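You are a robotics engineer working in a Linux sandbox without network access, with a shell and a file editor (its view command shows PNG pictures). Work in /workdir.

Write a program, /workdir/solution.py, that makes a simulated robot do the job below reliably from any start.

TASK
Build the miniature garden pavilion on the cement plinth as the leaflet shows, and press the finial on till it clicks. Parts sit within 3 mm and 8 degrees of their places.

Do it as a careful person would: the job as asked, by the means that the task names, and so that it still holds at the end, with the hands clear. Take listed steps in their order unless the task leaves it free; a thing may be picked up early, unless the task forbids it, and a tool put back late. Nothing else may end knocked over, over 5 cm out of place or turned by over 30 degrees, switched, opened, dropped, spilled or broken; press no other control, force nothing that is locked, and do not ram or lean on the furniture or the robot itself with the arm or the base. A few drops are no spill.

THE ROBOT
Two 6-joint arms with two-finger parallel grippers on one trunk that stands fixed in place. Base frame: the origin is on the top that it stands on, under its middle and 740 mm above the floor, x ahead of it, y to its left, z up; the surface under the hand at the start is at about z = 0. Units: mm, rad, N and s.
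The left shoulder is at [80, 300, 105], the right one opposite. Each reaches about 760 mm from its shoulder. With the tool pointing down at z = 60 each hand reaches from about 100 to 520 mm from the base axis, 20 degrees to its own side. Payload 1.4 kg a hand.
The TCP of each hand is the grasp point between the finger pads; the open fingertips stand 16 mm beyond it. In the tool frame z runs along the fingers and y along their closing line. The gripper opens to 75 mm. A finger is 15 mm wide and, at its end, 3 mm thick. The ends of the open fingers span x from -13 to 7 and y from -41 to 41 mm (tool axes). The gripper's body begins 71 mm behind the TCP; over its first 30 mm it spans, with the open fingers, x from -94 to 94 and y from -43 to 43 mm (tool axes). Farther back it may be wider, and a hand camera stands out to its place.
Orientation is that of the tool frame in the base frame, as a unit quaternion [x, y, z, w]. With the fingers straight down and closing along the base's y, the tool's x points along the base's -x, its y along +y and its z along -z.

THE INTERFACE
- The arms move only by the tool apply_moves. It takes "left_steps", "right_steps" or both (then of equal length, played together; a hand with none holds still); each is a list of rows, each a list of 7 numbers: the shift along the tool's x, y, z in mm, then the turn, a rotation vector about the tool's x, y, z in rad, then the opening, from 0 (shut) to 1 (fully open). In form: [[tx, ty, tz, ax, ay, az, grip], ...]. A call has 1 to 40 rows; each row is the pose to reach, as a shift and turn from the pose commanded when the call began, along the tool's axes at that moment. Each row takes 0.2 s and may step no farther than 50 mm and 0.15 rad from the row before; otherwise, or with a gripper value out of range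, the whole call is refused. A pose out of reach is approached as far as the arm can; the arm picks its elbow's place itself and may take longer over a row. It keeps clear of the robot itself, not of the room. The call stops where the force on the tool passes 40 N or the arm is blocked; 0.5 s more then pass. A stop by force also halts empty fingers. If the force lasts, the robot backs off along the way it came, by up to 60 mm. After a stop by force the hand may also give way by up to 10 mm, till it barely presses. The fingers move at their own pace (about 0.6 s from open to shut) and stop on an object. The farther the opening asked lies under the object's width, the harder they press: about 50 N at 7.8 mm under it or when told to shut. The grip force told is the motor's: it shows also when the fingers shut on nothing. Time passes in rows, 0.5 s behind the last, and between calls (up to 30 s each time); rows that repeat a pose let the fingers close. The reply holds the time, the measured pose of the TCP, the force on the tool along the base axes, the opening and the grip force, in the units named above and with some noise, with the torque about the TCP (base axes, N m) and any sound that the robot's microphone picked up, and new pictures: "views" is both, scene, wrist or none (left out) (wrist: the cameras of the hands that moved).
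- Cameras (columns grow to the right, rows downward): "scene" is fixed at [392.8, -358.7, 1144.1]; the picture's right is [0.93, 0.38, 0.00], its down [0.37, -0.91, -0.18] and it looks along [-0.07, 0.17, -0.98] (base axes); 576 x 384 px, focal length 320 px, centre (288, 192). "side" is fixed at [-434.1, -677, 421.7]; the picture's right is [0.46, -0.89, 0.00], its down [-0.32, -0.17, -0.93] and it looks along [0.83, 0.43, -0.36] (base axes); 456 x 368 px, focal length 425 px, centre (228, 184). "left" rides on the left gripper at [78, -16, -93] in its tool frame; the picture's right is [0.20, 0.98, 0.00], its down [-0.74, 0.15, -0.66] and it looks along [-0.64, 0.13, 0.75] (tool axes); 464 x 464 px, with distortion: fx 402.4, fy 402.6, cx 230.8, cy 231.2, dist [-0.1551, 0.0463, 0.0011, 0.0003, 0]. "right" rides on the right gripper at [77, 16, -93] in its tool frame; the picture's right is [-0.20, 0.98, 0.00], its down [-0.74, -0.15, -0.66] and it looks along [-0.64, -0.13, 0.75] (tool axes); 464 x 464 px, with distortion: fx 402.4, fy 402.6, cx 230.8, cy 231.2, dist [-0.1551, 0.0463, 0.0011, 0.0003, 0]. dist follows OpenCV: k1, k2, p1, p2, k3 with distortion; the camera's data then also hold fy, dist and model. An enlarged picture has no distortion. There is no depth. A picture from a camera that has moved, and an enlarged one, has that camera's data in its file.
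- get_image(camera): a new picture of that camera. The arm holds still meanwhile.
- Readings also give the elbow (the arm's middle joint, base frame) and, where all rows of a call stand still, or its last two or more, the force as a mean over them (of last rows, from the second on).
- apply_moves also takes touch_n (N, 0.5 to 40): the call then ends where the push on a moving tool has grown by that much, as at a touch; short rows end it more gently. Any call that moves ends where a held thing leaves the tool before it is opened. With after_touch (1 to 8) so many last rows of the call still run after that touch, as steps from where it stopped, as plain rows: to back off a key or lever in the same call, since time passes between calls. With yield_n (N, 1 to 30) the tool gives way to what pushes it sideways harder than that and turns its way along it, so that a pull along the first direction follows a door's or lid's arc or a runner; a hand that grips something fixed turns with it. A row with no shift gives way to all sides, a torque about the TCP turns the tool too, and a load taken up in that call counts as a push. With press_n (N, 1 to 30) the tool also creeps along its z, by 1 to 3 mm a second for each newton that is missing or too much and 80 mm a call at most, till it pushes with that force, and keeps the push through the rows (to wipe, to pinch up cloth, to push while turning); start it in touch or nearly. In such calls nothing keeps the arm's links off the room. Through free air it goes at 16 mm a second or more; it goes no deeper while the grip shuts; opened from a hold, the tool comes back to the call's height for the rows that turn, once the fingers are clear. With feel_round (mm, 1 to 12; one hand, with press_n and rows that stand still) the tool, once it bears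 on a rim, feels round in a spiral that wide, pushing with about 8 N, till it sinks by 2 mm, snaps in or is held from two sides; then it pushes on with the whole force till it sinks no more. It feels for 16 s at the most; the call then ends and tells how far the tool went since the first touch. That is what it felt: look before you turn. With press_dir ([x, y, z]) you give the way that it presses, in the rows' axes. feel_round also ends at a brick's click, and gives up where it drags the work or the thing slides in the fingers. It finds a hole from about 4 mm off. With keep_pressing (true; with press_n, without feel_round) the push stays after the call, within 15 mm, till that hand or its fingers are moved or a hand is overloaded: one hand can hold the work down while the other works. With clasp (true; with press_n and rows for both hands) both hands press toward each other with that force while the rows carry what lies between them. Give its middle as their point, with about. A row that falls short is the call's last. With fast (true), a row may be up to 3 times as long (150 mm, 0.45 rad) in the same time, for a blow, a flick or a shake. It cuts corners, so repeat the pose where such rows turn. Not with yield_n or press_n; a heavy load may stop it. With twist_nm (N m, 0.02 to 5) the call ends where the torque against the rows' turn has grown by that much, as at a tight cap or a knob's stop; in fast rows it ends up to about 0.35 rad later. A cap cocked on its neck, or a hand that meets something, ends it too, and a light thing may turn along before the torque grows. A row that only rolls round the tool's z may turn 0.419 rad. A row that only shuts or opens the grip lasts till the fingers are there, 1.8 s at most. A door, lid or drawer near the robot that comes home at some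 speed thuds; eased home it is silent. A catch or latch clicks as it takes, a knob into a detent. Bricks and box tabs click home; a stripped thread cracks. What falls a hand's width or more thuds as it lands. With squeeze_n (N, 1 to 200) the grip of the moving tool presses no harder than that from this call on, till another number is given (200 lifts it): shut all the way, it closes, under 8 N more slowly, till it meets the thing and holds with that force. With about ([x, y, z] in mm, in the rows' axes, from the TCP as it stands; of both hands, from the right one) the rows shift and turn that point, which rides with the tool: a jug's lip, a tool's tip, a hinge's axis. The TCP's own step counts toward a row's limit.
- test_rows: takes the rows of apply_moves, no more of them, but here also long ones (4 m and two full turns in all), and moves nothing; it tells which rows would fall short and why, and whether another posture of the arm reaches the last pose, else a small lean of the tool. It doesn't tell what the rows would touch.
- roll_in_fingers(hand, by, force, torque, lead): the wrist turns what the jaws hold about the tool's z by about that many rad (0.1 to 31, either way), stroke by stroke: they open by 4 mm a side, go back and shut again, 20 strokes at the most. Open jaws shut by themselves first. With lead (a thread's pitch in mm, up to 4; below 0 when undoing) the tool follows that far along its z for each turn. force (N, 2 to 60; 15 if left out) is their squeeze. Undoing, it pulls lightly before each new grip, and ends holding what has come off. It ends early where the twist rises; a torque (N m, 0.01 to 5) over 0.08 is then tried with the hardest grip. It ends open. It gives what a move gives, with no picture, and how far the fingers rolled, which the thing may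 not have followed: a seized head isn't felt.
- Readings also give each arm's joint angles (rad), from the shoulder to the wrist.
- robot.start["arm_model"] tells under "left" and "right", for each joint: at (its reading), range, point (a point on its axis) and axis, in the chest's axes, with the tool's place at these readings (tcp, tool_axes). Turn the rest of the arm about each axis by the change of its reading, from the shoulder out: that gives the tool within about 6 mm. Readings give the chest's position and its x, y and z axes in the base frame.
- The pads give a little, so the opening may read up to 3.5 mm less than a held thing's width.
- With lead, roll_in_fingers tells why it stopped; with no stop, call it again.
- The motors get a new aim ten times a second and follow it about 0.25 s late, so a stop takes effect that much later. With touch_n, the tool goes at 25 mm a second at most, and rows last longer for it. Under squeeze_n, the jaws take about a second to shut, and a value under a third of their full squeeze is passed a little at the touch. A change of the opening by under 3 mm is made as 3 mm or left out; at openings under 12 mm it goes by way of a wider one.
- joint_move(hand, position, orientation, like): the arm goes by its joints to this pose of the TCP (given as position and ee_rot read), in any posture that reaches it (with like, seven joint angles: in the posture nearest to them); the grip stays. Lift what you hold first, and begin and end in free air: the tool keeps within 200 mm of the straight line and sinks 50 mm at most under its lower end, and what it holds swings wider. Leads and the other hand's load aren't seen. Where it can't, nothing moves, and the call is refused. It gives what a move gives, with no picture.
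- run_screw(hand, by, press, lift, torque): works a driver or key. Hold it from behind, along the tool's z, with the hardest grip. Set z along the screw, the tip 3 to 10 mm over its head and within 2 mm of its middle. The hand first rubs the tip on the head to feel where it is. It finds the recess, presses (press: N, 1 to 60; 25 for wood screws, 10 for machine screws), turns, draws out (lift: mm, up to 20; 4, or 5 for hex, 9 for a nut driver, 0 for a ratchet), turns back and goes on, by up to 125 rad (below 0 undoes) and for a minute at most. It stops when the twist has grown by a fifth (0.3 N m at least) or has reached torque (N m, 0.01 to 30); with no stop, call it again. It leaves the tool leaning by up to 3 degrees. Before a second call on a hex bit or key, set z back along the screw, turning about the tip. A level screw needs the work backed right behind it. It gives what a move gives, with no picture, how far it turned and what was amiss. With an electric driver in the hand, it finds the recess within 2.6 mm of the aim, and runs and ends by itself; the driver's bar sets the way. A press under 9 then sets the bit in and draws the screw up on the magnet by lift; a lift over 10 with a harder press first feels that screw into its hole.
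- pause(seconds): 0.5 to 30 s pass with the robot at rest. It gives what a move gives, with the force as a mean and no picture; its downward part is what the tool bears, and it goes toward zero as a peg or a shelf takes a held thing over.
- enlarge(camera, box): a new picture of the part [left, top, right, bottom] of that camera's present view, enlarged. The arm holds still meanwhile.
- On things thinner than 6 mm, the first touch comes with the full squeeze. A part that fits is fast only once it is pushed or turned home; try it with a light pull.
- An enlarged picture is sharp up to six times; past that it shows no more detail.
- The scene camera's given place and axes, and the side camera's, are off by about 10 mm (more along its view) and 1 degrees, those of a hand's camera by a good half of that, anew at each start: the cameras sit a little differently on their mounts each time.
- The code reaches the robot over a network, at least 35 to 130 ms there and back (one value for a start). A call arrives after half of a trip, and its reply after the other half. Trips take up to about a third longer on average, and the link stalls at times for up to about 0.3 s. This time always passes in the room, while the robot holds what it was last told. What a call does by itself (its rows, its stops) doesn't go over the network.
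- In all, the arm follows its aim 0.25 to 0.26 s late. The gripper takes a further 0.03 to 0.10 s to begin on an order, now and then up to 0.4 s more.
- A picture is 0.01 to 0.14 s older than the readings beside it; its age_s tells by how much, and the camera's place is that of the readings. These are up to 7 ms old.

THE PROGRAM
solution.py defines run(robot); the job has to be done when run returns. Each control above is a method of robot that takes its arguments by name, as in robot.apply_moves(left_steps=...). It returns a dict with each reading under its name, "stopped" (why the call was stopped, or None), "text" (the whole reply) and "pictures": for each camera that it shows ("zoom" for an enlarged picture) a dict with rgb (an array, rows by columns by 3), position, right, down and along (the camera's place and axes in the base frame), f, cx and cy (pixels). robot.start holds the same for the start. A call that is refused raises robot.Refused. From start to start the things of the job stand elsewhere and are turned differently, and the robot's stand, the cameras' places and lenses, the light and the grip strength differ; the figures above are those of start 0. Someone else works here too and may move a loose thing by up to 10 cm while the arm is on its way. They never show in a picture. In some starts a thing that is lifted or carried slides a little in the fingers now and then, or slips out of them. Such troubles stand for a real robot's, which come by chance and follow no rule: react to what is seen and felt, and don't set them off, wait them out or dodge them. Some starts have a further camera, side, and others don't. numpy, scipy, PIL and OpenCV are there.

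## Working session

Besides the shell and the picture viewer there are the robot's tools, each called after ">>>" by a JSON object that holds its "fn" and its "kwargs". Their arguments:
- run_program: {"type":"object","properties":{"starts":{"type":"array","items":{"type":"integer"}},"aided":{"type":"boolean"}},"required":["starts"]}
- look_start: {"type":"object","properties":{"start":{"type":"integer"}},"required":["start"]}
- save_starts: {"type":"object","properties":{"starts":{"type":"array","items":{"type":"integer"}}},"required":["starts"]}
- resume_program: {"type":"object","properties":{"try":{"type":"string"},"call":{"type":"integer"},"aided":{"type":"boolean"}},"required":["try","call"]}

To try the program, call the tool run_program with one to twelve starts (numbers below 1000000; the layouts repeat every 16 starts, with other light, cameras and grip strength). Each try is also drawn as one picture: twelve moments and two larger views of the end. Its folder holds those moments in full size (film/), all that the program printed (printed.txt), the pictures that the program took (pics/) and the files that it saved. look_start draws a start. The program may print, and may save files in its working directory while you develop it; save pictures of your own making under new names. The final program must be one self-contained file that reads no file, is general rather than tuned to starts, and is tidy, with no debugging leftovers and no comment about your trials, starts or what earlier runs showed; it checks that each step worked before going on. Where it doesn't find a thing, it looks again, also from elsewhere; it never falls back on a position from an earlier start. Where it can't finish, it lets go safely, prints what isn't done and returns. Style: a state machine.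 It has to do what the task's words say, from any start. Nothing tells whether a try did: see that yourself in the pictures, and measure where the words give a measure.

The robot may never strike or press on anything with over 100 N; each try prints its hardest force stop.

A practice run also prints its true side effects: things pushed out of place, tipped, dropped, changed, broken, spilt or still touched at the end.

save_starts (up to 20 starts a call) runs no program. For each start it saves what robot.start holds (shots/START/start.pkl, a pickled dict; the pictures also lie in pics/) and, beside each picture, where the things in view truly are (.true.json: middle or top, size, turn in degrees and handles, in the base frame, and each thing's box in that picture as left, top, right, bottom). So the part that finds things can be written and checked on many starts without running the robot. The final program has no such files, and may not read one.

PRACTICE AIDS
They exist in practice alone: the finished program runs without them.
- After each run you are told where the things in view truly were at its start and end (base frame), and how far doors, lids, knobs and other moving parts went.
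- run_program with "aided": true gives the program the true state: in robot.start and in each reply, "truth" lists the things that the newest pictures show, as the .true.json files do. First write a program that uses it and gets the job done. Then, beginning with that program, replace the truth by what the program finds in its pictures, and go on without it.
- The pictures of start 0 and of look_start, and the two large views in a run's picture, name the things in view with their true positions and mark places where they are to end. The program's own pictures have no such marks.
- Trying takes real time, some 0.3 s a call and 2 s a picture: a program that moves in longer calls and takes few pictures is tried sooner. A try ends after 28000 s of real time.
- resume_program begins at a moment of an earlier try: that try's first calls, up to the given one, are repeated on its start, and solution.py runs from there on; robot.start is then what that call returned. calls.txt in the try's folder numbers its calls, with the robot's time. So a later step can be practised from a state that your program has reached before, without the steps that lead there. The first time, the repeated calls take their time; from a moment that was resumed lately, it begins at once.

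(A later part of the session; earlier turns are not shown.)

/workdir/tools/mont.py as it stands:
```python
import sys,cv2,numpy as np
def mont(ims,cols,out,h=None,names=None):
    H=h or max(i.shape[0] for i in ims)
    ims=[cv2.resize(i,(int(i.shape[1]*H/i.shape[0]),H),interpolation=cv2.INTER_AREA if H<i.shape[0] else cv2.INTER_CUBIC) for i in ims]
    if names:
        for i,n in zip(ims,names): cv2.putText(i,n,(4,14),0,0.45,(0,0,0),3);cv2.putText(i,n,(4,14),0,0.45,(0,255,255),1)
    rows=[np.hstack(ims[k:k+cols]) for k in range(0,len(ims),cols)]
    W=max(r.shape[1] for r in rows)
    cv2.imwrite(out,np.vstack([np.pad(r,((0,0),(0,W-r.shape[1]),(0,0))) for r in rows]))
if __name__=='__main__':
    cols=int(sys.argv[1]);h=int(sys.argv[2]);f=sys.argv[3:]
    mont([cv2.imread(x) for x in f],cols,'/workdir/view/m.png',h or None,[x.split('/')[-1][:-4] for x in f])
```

```bash
cd /workdir && P=runs/063_start187/pics; python3 tools/mont.py 4 380 $P/{672,680,686,689,694,695,697,699,701,705,707,709}_zoom.png; cat src/60_world.py | sed -n 1,363p
```

```text
# ----------------------------------------------------------------------------
# The things on the table: keeping track of them, and finding them anew.
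# ----------------------------------------------------------------------------

def level_grid(low, high, cell, z):
    return np.stack(np.meshgrid(np.arange(low[0], high[0], cell), np.arange(low[1], high[1], cell), z, indexing="ij"), -1)[:, :, 0]


def on_top(T, shift, degrees, play=0.1):
    """The covariance of a pose T that is unsure along the top, and by play against it."""
    return in_axes(T[:3, :3], spread((shift, shift, play), (play, play, degrees)))


def about_pads(T, covariance):
    """A covariance given at the finger pads along the tool's axes, for a thing with the pose T in the tool."""
    A = adjoint(inverse(T) @ pose(p=PAD))
    return A @ covariance @ A.T


class World:
    """loaded: whether the posts and panels have been placed in the holder; snug: whether a part lies so awkwardly
    that the arms make do with less room than usual; strain: how unlikely the least expected sight has been."""
    REACH = np.array([(-100.0, -900.0), (900.0, 900.0)])
    MAST = Shape().block(circle(40, n=12), 0, 900).block(circle(62, n=12), 0, 45)
    ARM_BASE = Shape().block(square(90, -20), 0, 110).block(rectangle(80, 210, -35), 0, 12)

    def __init__(self, robot):
        self.robot, self.belief, self.sounds = robot, Belief(), []
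        self.arms = [Arm(robot, self.belief, side, self.sounds) for side in ("left", "right")]
        first = robot.start["pictures"]["scene"]
        self.scene = Camera(self.belief, None, told_pose(first), spread((7, 7, 13), 0.8), first)
        self.leaflet, self.plinth, self.rack = [Thing(self.belief, kind) for kind in (LEAFLET, PLINTH, RACK)]
        self.parts = [Thing(self.belief, place.kind) for step in LEAFLET_STEPS for place in step]
        self.things = [self.leaflet, self.plinth, self.rack] + sorted(self.parts, key=lambda part: -part.shape.radius)
        self.fixtures = [(self.MAST, np.eye(4))] + [(self.ARM_BASE, flat_pose(*arm.chain.base[:2])) for arm in self.arms]
        self.overview, self.loaded, self.snug, self.strain = None, False, False, 0

    @property
    def clicked(self):
        """Whether the finial was heard to click on, and not to pop off again."""
        return bool(self.sounds) and self.sounds[-1] != "pop"

    @property
    def pick_play(self):
        """By how much the fingers open wider than what they are to take."""
        return 9 if self.snug else PICK_PLAY

    def lift(self, part):
        """How far the hand moves straight down to a part, and up with it."""
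        return part.sunk + (CLEAR if self.snug else 4)

    def held(self, thing):
        return any(arm.held is thing for arm in self.arms)

    def top(self):
        """The corners of the table top, as far as it shows or things stand on it."""
        if self.overview is None:
            return self.REACH
        grid = level_grid(*self.REACH, 10, 0)
        blue = cv2.morphologyEx(self.overview.at(self.overview.mask(TOP), grid), cv2.MORPH_OPEN, np.ones((7, 7))) > 0.5
        corners = [carry(thing.T, thing.shape.corners) for thing in self.things if thing.known]
        points = np.vstack([grid[blue], *corners, *(each - 100 * Y for each in corners)])
        return np.array([points.min(0)[:2], points.max(0)[:2]])

    def other(self, arm):
        return next(each for each in self.arms if each is not arm)

    def room(self, arm, without=(), extra=(), now=False):
        """What this arm has to keep clear of, with the other one at home. Walls bound the top ahead and to the right.
        now: with both arms where they are, and free to leave from there."""
        bodies = [(thing.shape, thing.T) for thing in self.things if thing.known and not self.held(thing) and thing not in without]
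        other, ((_, right), (far, left)) = self.other(arm), self.top()
        spheres = other.balls(other.q if now else other.HOME)
        if now and other.held:
            spheres = np.vstack([spheres, carry(other.held.T, other.held.shape.skin[:15])])
        room = Room(self.fixtures + bodies + list(extra), [(-380, right + 30), (far, left + 150)], spheres, 95 if self.snug else 130)
        if now:
            room.cramped = np.maximum(10 - room.measure(arm, arm.q, arm.opening, arm.load())[1], 0)
        return room

    def ground(self, points):
        """How high the top, or the plinth or the holder on it, is under these points."""
        heights = np.zeros(points.shape[:-1])
        for support in self.plinth, self.rack:
            local = carry(inverse(support.T), points)
            for corners in support.shape.solids * support.known:
                inside = ((local > corners.min(0)) & (local < corners.max(0)))[..., :2].all(-1)
                heights = np.maximum(heights, inside * corners[:, 2].max())
        return heights

    def headroom(self, thing):
        return self.room(self.arms[0], without=[thing]).headroom(carry(thing.T, thing.shape.skin))

    def side_views(self, arm, things):
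        """Postures in which the other hand's camera sees these things well and from another side than this arm's, the best first."""
        idle, point = self.other(arm), things[-1].middle
        covers = [(thing.shape, thing.T, -0.12) for thing in self.things if thing.known] + [(*cover, 2) for cover in arm.covers()]

        def merit(q):
            tool = idle.tool_at(q)
            camera, shown = tool @ idle.camera.local, 0
            for thing in things:
                skin = thing.shape.skin
                points = carry(thing.T, skin[skin[:, 2] < 45][:100] if thing is things[-1] else skin[:100])
                seen = carry(inverse(camera), points)
                hidden = [(np.abs(seen[:, :2]) > 0.6 * seen[:, 2:]).any(1)]
                for shape, T, halo in covers + [(gripper_shape(round(FULL_GAP)), tool, 5)]:
                    hidden.append(shape.hides(carry(inverse(T), points), carry(inverse(T), camera[:3, 3]), halo))
                shown += np.sqrt(1 - np.any(hidden, 0).mean()) * (1 if thing is things[-1] else 1 / (len(things) - 1))
            ray = unit(camera[:3, 3] - point)
            return 6 * shown - length(camera[:3, 3] - point) / 300 - 1.5 * (ray @ unit(arm.camera.T[:3, 3] - point)) ** 2 - ray[2] ** 2

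        room, usual = self.room(idle, now=True), self.room(idle, now=True)
        for room.apart in 185, 155, 130:
            postures = sorted(viewpoints(idle, room, point, 280, 700, 40, aslant=True), key=merit, reverse=True)
            yield from (q for q in postures[:6] if route(idle, usual, q) is not None)

    def support(self, place):
        return self.rack if place.on is RACK else self.plinth

    def seat(self, place):
        """A place's pose in the room, going by where the parts that hold it there have come to stand."""
        holders = [part for part in self.parts if part.place and part.kind is place.on
                   and length((part.place.T - place.T)[:2, 3]) < 75]
        if not holders:
            return self.support(place).T @ place.T
        marks = [(0, 0, 90)] if place.on is POST else at_height(CORNERS, place.T[2, 3] - holders[0].place.T[2, 3])
        ideal = np.vstack([carry(part.place.T, marks) for part in holders])
        real = np.vstack([carry(part.local, marks) for part in holders])
        a, b = [(points - points.mean(0))[:, :2] @ [1, 1j] for points in (ideal, real)]
        middle = ideal.mean(0) + np.clip((real - ideal).mean(0), [-3, -3, -0.5], [3, 3, 1.2])
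        fitted = flat_pose(*middle, np.angle(b @ a.conj())) @ flat_pose(*-ideal.mean(0))
        return self.plinth.T @ fitted @ place.T

    def sits(self, part, place):
        """Whether a part is down in its seat, which leaves it no play to the sides."""
        off = gap(nearest_equal(part.kind, self.seat(place), part.T), part.T)
        return part.known and length(off[:2]) < 4.5 and abs(off[2]) < (5 if part.kind is FINIAL else 2.7) and length(off[3:]) < 4.5 * DEG

    def sight(self, thing, view, covered=True):
        """The thing as it is expected in the view, with all that may hide it."""
        back, beside, before = inverse(view.camera.T), [], []
        for other in self.things * covered:
            in_line = Balls(other.middle[None], other.shape.radius).hides(thing.middle[None], view.camera.T[:3, 3], thing.shape.radius)
            if other is thing or not other.known or not in_line[0]:
                continue
            if self.held(thing) or self.held(other):
                before.append((other.shape, back @ other.T, 0.5))
            else:
                beside.append((other.shape, inverse(thing.T) @ other.T, -0.12))
        for arm in self.arms:
            if view.camera is arm.camera:
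                before.append((gripper_shape(round(arm.gap)), back @ arm.tool.T, 0.8))
            elif view.camera is self.scene:
                before.append((Balls(arm.balls(arm.q), 45), back, 0))
            elif thing is arm.held:
                beside += [(shape, inverse(thing.T) @ T, 1) for shape, T in arm.covers()]
            else:
                before += [(shape, back @ T, 2) for shape, T in arm.covers()]
        return Sight(view, thing.shape, back @ thing.T, thing.covariance(view.camera), beside, before)

    def take_in(self, frame, sight):
        noise = 0.08 + 0.22 * length(sight.T[:3, 3]) / min(sight.view.f, 900) + 4 * (frame is self.leaflet)
        floor = spread(noise, max(noise / sight.shape.radius / DEG, 0.06))
        ray = (sight.shape.middle - inverse(sight.T)[:3, 3]) / sight.shape.radius
        if self.held(frame) and frame.parent is sight.view.camera.parent:
            floor += about_pads(frame.local, spread(0, Y * length(ray) ** 2 / 5))
            floor[:3, :3] += np.outer(ray, ray) * max(length(ray) / 3, 1) ** 2
        else:
            floor[:3, :3] += np.outer(ray, ray) / 16
        self.strain = max(self.strain, sight.strain)
        self.belief.learn(frame, sight.view.camera, sight.T, sight.information, sight.pull, floor)

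    def doubts(self, thing, view):
        """How a thing may have been disturbed since it was last seen. Each entry: the covariance of that,
        the merit under which the expected pose is doubted, and the merit that another pose has to reach."""
        if self.held(thing):
            play = about_pads(thing.local, spread((4, 0.4, 4), (1.5, 7, 1.5)))
            own, watched = thing.parent is view.camera.parent, thing.witness is not view.camera
            return [(play, 0.8, 0.55 if own else 0.7)] * (not (own and watched)) + [(5 * play, 0.45, 0.62)]
        if thing.parent is None:
            return [(on_top(thing.T, 8, 5), 0.8, 0.55)]
        if thing.astray:
            return [(spread(3, (5, 5, 15)), 0.8, 0.55)]
        return [(spread((1, 1, 2.5), (2.5, 2.5, 1)), 0.55 if thing.parent is self.rack else 0.75, 0.55)]

    def observe(self, thing, view):
        """Learns from the view. True: the thing is there; False: it is not; None: the view can't tell."""
        sight, colour = self.sight(thing, view), thing.kind.colour
        if sight.sample() < 14:
            return None
        in_sight, added = sight.shares(colour)[0], spread(0, 0)
        if in_sight < 0.3 and len(sight.points) < 60 and sight.blur() > 8:
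            return None
        sight.search()
        there = sight.is_of(colour) or sight.merit > 0.47 and len(sight.points) > 80
        if thing.place:
            open_to_doubt = in_sight > 0.3 and thing.kind is not POST
        else:
            open_to_doubt = in_sight > 0.3 or len(sight.points) > 100 or thing not in (self.plinth, self.rack)
        for play, enough, least in self.doubts(thing, view) * bool(open_to_doubt):
            if sight.merit < enough:
                wide = Sight(view, thing.shape, sight.expected, thing.covariance(view.camera) + play, sight.beside, sight.before).search()
                if wide.merit > max(sight.merit + 0.12, least) and wide.evidence > sight.evidence and wide.is_of(colour):
                    sight, added, there = wide, play, True
        if there:
            thing.loosen(added)
            self.take_in(thing, sight)
            thing.witness, thing.missed = view.camera, 0
            return True
        thing.missed += in_sight > 0.25
        return False if in_sight > 0.25 else None

    def observe_fingers(self, arm, view):
        """Learns how the camera sits on the hand."""
        sight = Sight(view, gripper_shape(round(arm.gap, 1)), inverse(arm.camera.local), arm.tool.covariance(arm.camera))
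        if sight.search().merit > 0.5:
            self.take_in(arm.tool, sight)

    def spots(self, kind, view):
        """Where the view shows a patch of this kind's colour and size that nothing else accounts for."""
        mask, back = view.mask(kind.colour).copy(), inverse(view.camera.T)
        taken = [carry(thing.T, thing.shape.corners) for thing in self.things
                 if thing.known and (thing is self.leaflet or thing.kind.colour.is_like(kind.colour))]
        taken += [carry(T, solid) for shape, T in self.fixtures for solid in shape.solids if solid[:, 2].max() < 200]
        disc = at_height(circle(52, n=12), 0) @ back[:3, :3]
        taken += [ball + disc for arm in self.arms if view.camera is not arm.camera for ball in arm.balls(arm.q)]
        for corners in taken:
            if (carry(back, corners)[:, 2] > 10).all():
                outline = cv2.convexHull(view.project(carry(back, corners)).astype(np.int32))
                cv2.polylines(cv2.fillConvexPoly(mask, outline, 0), [outline], True, 0, 4)
        cell = max(kind.shape.radius / 8, 2.5)
        grid = level_grid(*(self.top() + (0 if kind is LEAFLET else [[25], [-25]])), cell, min(kind.shape.middle[2], 15))
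        grid[..., 2] += self.ground(grid)
        level, size = view.at(mask, grid), kind.shape.radius / cell
        score = np.subtract(*(cv2.GaussianBlur(level, (0, 0), size * k, borderType=cv2.BORDER_CONSTANT) for k in (0.65, 1.2)))
        peaks = (score == cv2.dilate(score, np.ones((int(size) + 2,) * 2))) & (score > max(0.015, 0.2 * score.max()))
        return grid[peaks][np.argsort(-score[peaks])[:6]]

    def close_up(self, view, point, radius):
        """A sharper view of something that shows too small in the scene camera's."""
        seen = carry(inverse(view.camera.T), point)
        if view.camera is not self.scene or radius * view.f / seen[2] > 40:
            return view
        box = box_around(self.robot.start["pictures"]["scene"], seen, 0)
        return View(self.robot.enlarge(camera="scene", box=box)["pictures"]["zoom"], self.scene)

    def raised(self, thing, T):
        """Whether a part at T lies on the plinth or the holder, or against them."""
        return thing in self.parts and self.ground(carry(T, thing.shape.skin)).any()

    def trial(self, thing, view, T, covariance, count, draws):
        """Searches for a thing near the pose T; returns how sure it is to be there, and the sight."""
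        thing.reset(None, T, covariance)
        sight = self.sight(thing, view).search(count, draws)
        in_sight, coloured = sight.shares(thing.kind.colour)
        apart = sight.apartness(thing.kind.colour)
        return sight.merit * min(1, len(sight.points) / 25, in_sight / 0.5, coloured / 0.4, apart / 0.5), sight

    def find(self, thing, whole, rests, either_way=False, least=0.5):
        """Searches all of a view for a thing that lies in one of these ways.
        With either_way it first tries where the thing is believed to lie, as it is and turned end for end."""
        kind, radius = thing.kind, thing.shape.radius
        self.lose(thing)
        last, last_yaw = (thing.parent, thing.local, thing.covariance(thing.parent)), yaw_of(thing.T)
        believed = [thing.T, flat_pose(*thing.middle, np.pi) @ pose(p=-thing.middle) @ thing.T] * either_way
        tried = [self.trial(thing, whole, T, on_top(T, 5, 5, 1), 2, 40) for T in believed]
        for spot in self.spots(kind, whole):
            if any(merit > 0.75 for merit, _ in tried):
                break
            view, guesses = self.close_up(whole, spot, radius), []
            for rest in rests:
                for yaw in kind.yaws(rest, last_yaw):
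                    T = flat_pose(*spot[:2], self.ground(spot[None])[0], yaw) @ rest
                    thing.reset(None, T, on_top(T, 2 + radius / 5, 6))
                    guesses += [(score, view.camera.T @ T) for score, T in self.sight(thing, view, False).guesses(1)]
            for _, T in sorted(guesses, key=lambda each: -each[0])[:5]:
                tried.append(self.trial(thing, view, T, on_top(T, 2 + radius / 40, 5, 6 if self.raised(thing, T) else 1), 1, 12))
        merit, sight = max(tried, key=itemgetter(0), default=(0, None))
        if merit <= least:
            thing.reset(*last)
            return False
        T = sight.view.camera.T @ sight.T
        if self.raised(thing, T):
            self.prop(thing, T, 4)
        else:
            self.lay(thing, T, 100, 30)
        self.take_in(thing, sight)
        return True

    def prop(self, part, T, doubt):
        """Takes a part to lie on or lean against something, at T."""
        support = min(self.plinth, self.rack, key=lambda support: length(support.middle - T[:3, 3]))
        part.reset(support, inverse(support.T) @ T, spread(doubt, 1.5 * doubt))
        part.known, part.astray, part.sunk = True, True, max(-self.headroom(part), 0)

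    def lay(self, thing, T, shift, degrees):
        """Takes a thing to lie on the top, in the way that is nearest to T."""
        T, rest = max(((equal, rest) for equal in thing.kind.equals(T) for rest in thing.kind.rests), key=lambda pair: pair[0][2, :3] @ pair[1][2, :3])
        T = flat_pose(*carry(T, thing.shape.middle)[:2], 0, yaw_of(T @ inverse(rest))) @ rest
        thing.reset(None, T, on_top(T, shift, degrees, 0.1 if lean_of(rest) < 0.1 else 0.7))
        thing.known, thing.astray, thing.sunk = True, False, 0

    def lose(self, thing):
        thing.known, thing.place = False, None

    def let_fall(self, part, place):
        """Takes a part to have fallen from where it last was: straight down, or into its place if that was under it."""
        self.lose(part)
        below = shifted(part.T, -Z * max(self.headroom(part), 0))
        seat = nearest_equal(part.kind, self.seat(place), below) if place else below
        part.reset(None, seat if length((seat - below)[:2, 3]) < 15 else below, spread(6, 8))
        part.fallen = part.vague = True

    def review(self, view):
        """Checks all that lies loose. The plinth and the holder, which may be covered, count as moved only if they show elsewhere."""
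        for thing in self.things:
            if thing.known and thing.parent is None and self.observe(thing, view) is False:
                self.lose(thing)
                if thing in (self.plinth, self.rack):
                    self.find(thing, view, thing.kind.rests)
                    thing.known = True

    def find_missing(self, view):
        """Searches a view for all that is missing, first in the slot that it was last seen in; returns whether everything is known then."""
        for thing in self.things:
            if not thing.known and thing.parent is not None:
                thing.known = bool(self.observe(thing, view))
            if not thing.known and (self.loaded or thing.kind not in (POST, *PANELS)):
                rests = thing.kind.rests[::-1] if thing.kind is FINIAL else thing.kind.rests
                thing.vague = self.find(thing, view, rests if thing.fallen else rests[:1]) and thing.fallen
                if not (thing.known or thing.fallen) and self.loaded and rests[1:]:
                    self.find(thing, view, rests[1:], least=0.5 if thing.kind is FINIAL else 0.65)
                if thing is self.rack and thing.known and not self.loaded:
                    self.load_rack(view)
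        return all(thing.known for thing in self.things)

    def load_rack(self, view):
        """Takes the posts and panels to stand in the holder, which is turned the way that shows them."""
        def redness(T):
            return sum(view.at(view.mask(RED), carry(T @ slot.T, POST.shape.skin)).mean() for slot in RACK_SLOTS if slot.kind is POST)

        T = max(RACK.equals(self.rack.T), key=redness)
        self.rack.reset(None, T, on_top(T, 20, 3))
        self.observe(self.rack, view)
        for slot in RACK_SLOTS:
            part = next(part for part in self.parts if part.kind is slot.kind and not part.known)
            part.reset(self.rack, slot.T, spread((0.6, 0.6, 0.3), (0.6, 0.6, 0.5)))
            part.known, part.sunk = True, slot.depth
        self.loaded = True

    def scene_view(self):
        """The scene camera's picture, enlarged piece by piece where it shows the table."""
        whole = self.robot.get_image(camera="scene")["pictures"]["scene"]
        view, tiles = View(whole, self.scene), []
        pixels = view.project(carry(inverse(self.scene.T), level_grid(*self.top(), 20, 30))).reshape(-1, 2)
        step = view.size // 3
        for corner in np.unique(pixels[view.contains(pixels)] // step, axis=0) * step:
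            box = np.r_[np.maximum(corner - 3, 0), np.minimum(corner + step + 3, view.size)]
            tiles.append(self.robot.enlarge(camera="scene", box=box.astype(int).tolist())["pictures"]["zoom"])
        return View(mosaic(whole, tiles, 3), self.scene)[ WARN:0@0.029] global loadsave.cpp:275 findDecoder imread_('runs/063_start187/pics/680_zoom.png'): can't open/read file: check file path/integrity
[ WARN:0@0.029] global loadsave.cpp:275 findDecoder imread_('runs/063_start187/pics/686_zoom.png'): can't open/read file: check file path/integrity
[ WARN:0@0.029] global loadsave.cpp:275 findDecoder imread_('runs/063_start187/pics/689_zoom.png'): can't open/read file: check file path/integrity
[ WARN:0@0.040] global loadsave.cpp:275 findDecoder imread_('runs/063_start187/pics/695_zoom.png'): can't open/read file: check file path/integrity
[ WARN:0@0.040] global loadsave.cpp:275 findDecoder imread_('runs/063_start187/pics/697_zoom.png'): can't open/read file: check file path/integrity
[ WARN:0@0.040] global loadsave.cpp:275 findDecoder imread_('runs/063_start187/pics/699_zoom.png'): can't open/read file: check file path/integrity
[ WARN:0@0.040] global loadsave.cpp:275 findDecoder imread_('runs/063_start187/pics/701_zoom.png'): can't open/read file: check file path/integrity
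Traceback (most recent call last):
  File "/workdir/tools/mont.py", line 12, in <module>
    mont([cv2.imread(x) for x in f],cols,'/workdir/view/m.png',h or None,[x.split('/')[-1][:-4] for x in f])
    ~~~~^^^^^^^^^^^^^^^^^^^^^^^^^^^^^^^^^^^^^^^^^^^^^^^^^^^^^^^^^^^^^^^^^^^^^^^^^^^^^^^^^^^^^^^^^^^^^^^^^^^^
  File "/workdir/tools/mont.py", line 4, in mont
    ims=[cv2.resize(i,(int(i.shape[1]*H/i.shape[0]),H),interpolation=cv2.INTER_AREA if H<i.shape[0] else cv2.INTER_CUBIC) for i in ims]
                           ^^^^^^^
AttributeError: 'NoneType' object has no attribute 'shape'
```

View /workdir/view/m.png

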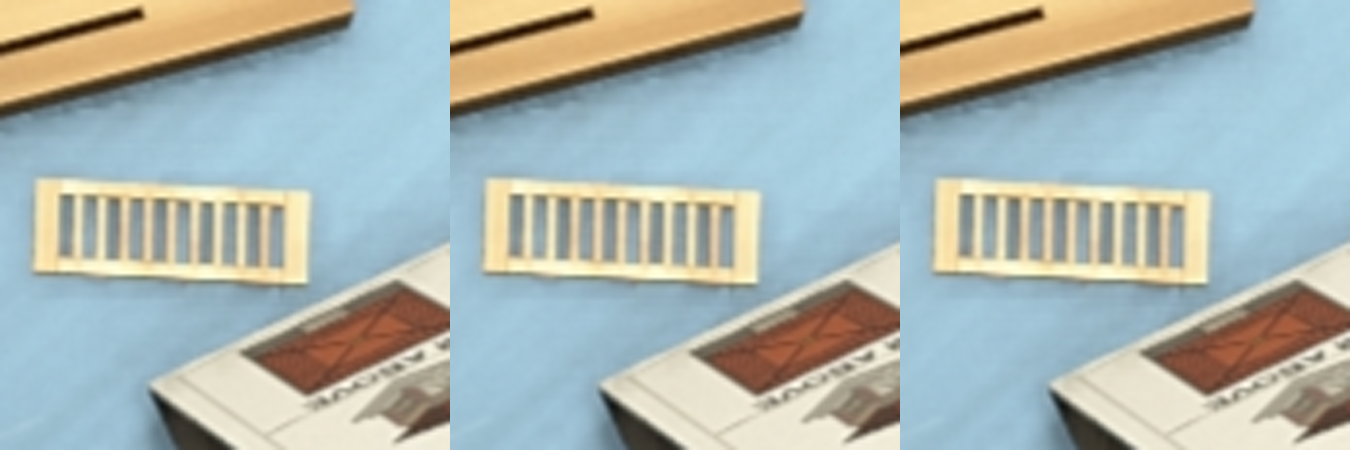

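```bash
cd /workdir && P=runs/063_start187/pics; cat $P/614_zoom.json; echo; ls $P | grep png | tr '\n' ' ' | sed 's/_zoom.png//g' | cut -c1-2500
```

```text
{"position": [360.3, 126.5, 213.0], "right": [0.9145, 0.3799, -0.1392], "down": [0.1844, -0.085, 0.9792], "along": [0.3602, -0.9211, -0.1479], "f": 868.4, "cx": 368.9, "cy": 483.7, "age_s": 0.046}
000_left.png 000_right.png 000_scene.png 000_side.png 007_scene.png 011_scene.png 012 013 014 015 016 017 018 019 020 021 022 023 024 026 027 028 029 030 031 032 033 034 035 036 040_scene.png 041 042 043 044 045 046 047 048 049 050 051 052 053 054 060 062 065 067 071 074 076 080 082 085 087 092 095 097 100 101 102 1040 1042 1044 1046 1050 1053 1055 1057 1058 1059 1061 1062 1064 1065 1067 1068 106 1070 1071 1073 1074 1077 1078 107 1080 1081 1085 1086 1090 1092 1094 1096 1098 109 1100 1104 1107 1109 110 1111 1112 1113 1115 1116 1118 1119 1121 1122 1124 1125 113 1144 1145 114 116 117 119 120 125 126 131 134 136 138 143 146 148 150 151 152 155 156 158 159 161 162 165 166 168 169 171 172 176 177 183 185 187 189 192 194 196 198 203 205 207 210 211 212 214 215 217 218 220 221 224 225 227 228 232 233 257 259 261 274 276 278 280 285 287 291 293 305 307 309 311 313 317 320 322 324 325 326 328 329 331 332 334 335 338 339 341 342 346 347 376 378 380 382 398 400 412 414 416 433 435 447 449 451 456 458 460 462 463 464 466 467 469 470 472 473 475 476 479 480 482 483 487 488 493 495 497 501 504 506 508 509 510 512 513 515 516 518 519 521 522 524 525 527 528 533 534 539 541 543 545 547 551 554 556 558 559 560 562 563 565 566 568 569 571 572 574 575 577 578 582 583 589 591 593 595 597 599 603 605 607 610 611 612 614 615 617 618 620 621 624 625 627 628 632 633 637 639 642 646 648 650 652 653 654 656 657 659 660 662 663 665 666 668 669 672 673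 677 678 692 694 696 698 700 705 707 709 711 712 713 715 716 718 719 721 722 724 725 728 729 731 732 734 735 737 738 741 742 747 748 750 752 754 758 760 762 773_scene.png 774 775 776 777 778 779 780 781 782 786 792_scene.png 793 794 795 796 797 798 799 800 801 806 808 810 812 814 816 820 822 824 826 827 828 831 832 834 835 838 839 841 842 846 847 863 865 867 869 871 873 878 880 882 884 885 886 888 889 891 892 894 895 897 898 900 901 905 906 910 912 914 917 919 923 925 927 929 930 931 933 934 936 937 939 940 942 943 945 946 948 949 953 954 958 960 962 965 969 971 973 975 976 977 979 980 982 983 985 986 988 989 991 992 996 997 
```

```bash
cd /workdir && P=runs/063_start187/pics; python3 tools/mont.py 4 380 $P/{724,731,737,741,742,747,748,750,752,754,760,762}_zoom.png
```

```text
(no output)
```

View /workdir/view/m.png

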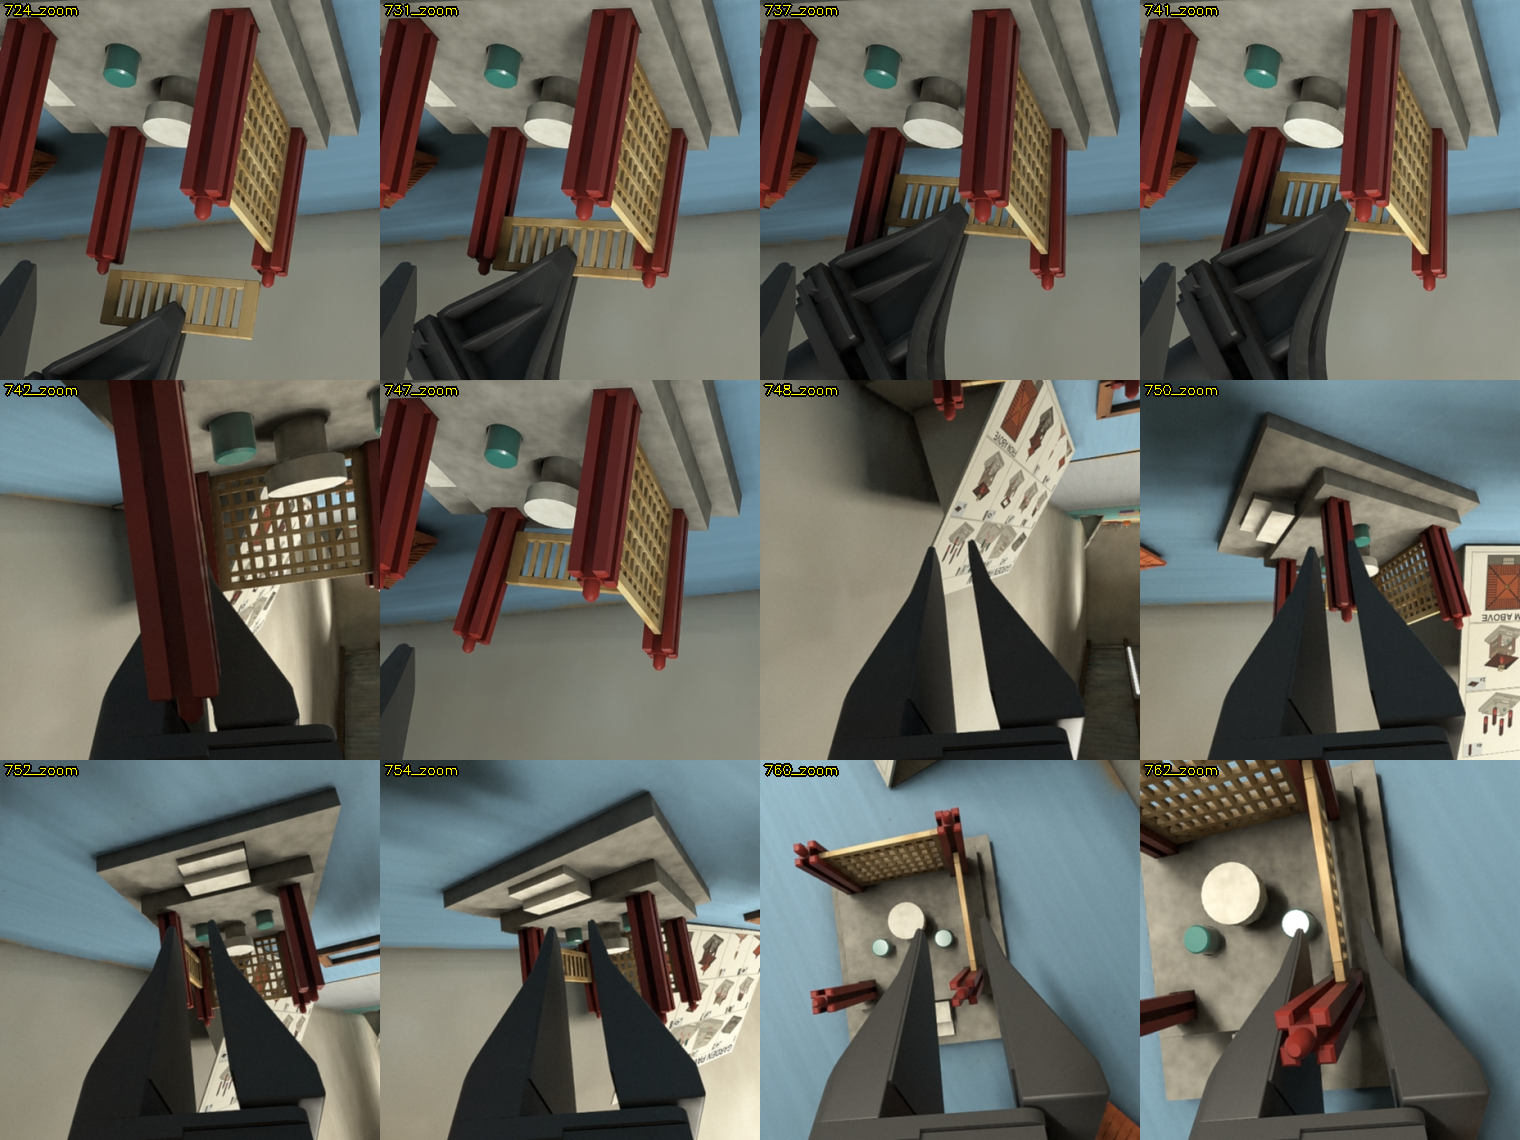

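```bash
cd /workdir && P=runs/063_start187/pics; python3 tools/mont.py 3 560 $P/{731,734,737,741,738,747}_zoom.png; grep -n "PUT_PLAY\|PICK_PLAY =\|CLEAR =\|PAD =" src/[1-4]*.py | head; cat src/40_chain.py | sed -n 75,136p
```

```text
src/40_chain.py:9:FULL_GAP, PICK_PLAY, PUT_PLAY, CLEAR = 75.0, 22, 11, 26
        lean = np.arctan2(out, up) - np.arctan2(fore * np.sin(bend), upper + fore * np.cos(bend))
        return np.stack([bearing * self.axes[0, 2], lean, bend - self.crook, wrapped(pitch - lean - bend + self.crook),
                         np.arccos(np.clip(M[..., 1, 1], -1, 1)),
                         np.arctan2(side * M[..., 1, 0], -side * M[..., 1, 2])], -1)

    def outreach(self, q):
        """How far the wrist stands out from the upright joint's axis; near that axis the arm would swing wildly."""
        lengths = np.linalg.norm(np.diff(self.points[1:5], axis=0), axis=1)
        leans = np.cumsum(q[..., 1:4], -1) + [0, self.crook, 0]
        return self.points[1, 0] - self.base[0] + np.sin(leans) @ lengths

    def strain(self, q):
        """What a posture costs: little in the middle of the joints' ranges, infinity at their ends."""
        room = np.minimum(q - self.limits[:, 0], self.limits[:, 1] - q) / DEG
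        room[..., ELBOW] = np.minimum(room[..., ELBOW], (q[..., ELBOW] + self.crook) / DEG / 2 - 4)
        room[..., 4] = room[..., 4] / 3 - 2
        room = np.nan_to_num(room, nan=-1)
        return np.where(room.min(-1) > 3, (12 / np.maximum(room, 3) ** 1.3).sum(-1), np.inf)

    def bones(self, q):
        """Points along the links, from the shoulder to the gripper's motor; the links are 45 mm thick around them."""
        links, P = self.links(q), self.points
        motor = carry(self.tool, self.wrist + Z * 50)
        spans = [(1, P[1], P[2], 7), (2, P[2] - 50 * X, P[3], 8), (3, P[3], P[4] - 30 * X, 3), (5, P[5], motor, 2)]
        return np.concatenate([carry(links[..., k, :, :], np.linspace(a, b, n)) for k, a, b, n in spans], -2)


FINGER_FRONT = np.array([(6.3, 0.0, 16), (6.5, 0.8, -11), (6.4, 2.9, -46), (6.4, 3.6, -58)])
FINGER_OUTSIDE = np.array([(6.3, 2.9, 16), (6.5, 7.5, -11), (6.4, 21.9, -46), (6.4, 27, -58)])
FINGER_BACK = np.array([(-4.2, 0, 16), (-17.2, 0.1, 2.5), (-52.6, 2.5, -36), (-94, 3.6, -52)])


@lru_cache(maxsize=None)
def gripper_shape(opening):
    """The fingers, with the edges that the hand's own camera sees, and the body behind them."""
    shape = Shape().filler(rectangle(106, max(90, opening + 56), -41, 0), -101, -56)
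    for side in -1, 1:
        front, outside, back = [(line + Y * opening / 2) * [1, side, 1] for line in (FINGER_FRONT, FINGER_OUTSIDE, FINGER_BACK)]
        shape.stroke(np.vstack([outside[2::-1], front[:3]])).stroke(np.vstack([front[:1], back[:3]]))
        for k in range(3):
            shape.solid(front[k:k + 2], outside[k:k + 2], back[k:k + 2], back[k:k + 2] + 3 * side * Y)
    return shape


@lru_cache(maxsize=None)
def gripper_cloud(opening, camera_side):
    """Points on the gripper and its camera, and for each the least of Room.MARGINS that it has to keep."""
    def along(line, step):
        return np.vstack([np.linspace(a, b, int(length(b - a) / step) + 2) for a, b in zip(line, line[1:])])

    def box(low, high, counts):
        grid = np.stack(np.meshgrid(*map(np.linspace, low, high, counts)), -1).reshape(-1, 3)
        return grid[((grid == low) | (grid == high)).any(1)]

    thick = FINGER_BACK + [[0, 3, 0], [0, 5, 0], [0, 14, 0], [0, 22, 0]]
    lines = [FINGER_FRONT, FINGER_OUTSIDE, FINGER_BACK, thick, (FINGER_FRONT + FINGER_BACK) / 2, (FINGER_OUTSIDE + thick) / 2]
    finger = np.vstack([along(line, 7) for line in lines]) + Y * opening / 2
    body = box((-94, -45, -101), (12, 45, -62), (6, 5, 2))
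    camera = np.vstack([carry(pose(spin(Y, -41 * DEG), (88, 0, -106)), box((-17, -17, -17), (17, 17, 17), (3, 3, 3))),
                        along(np.array([(0, 0, -115), (70, 0, -115)]), 18)])
    points = np.vstack([finger, finger * [1, -1, 1], body, camera + Y * 16 * camera_side])
    return points, (np.arange(len(points)) >= 2 * len(finger)).astype(int)
```

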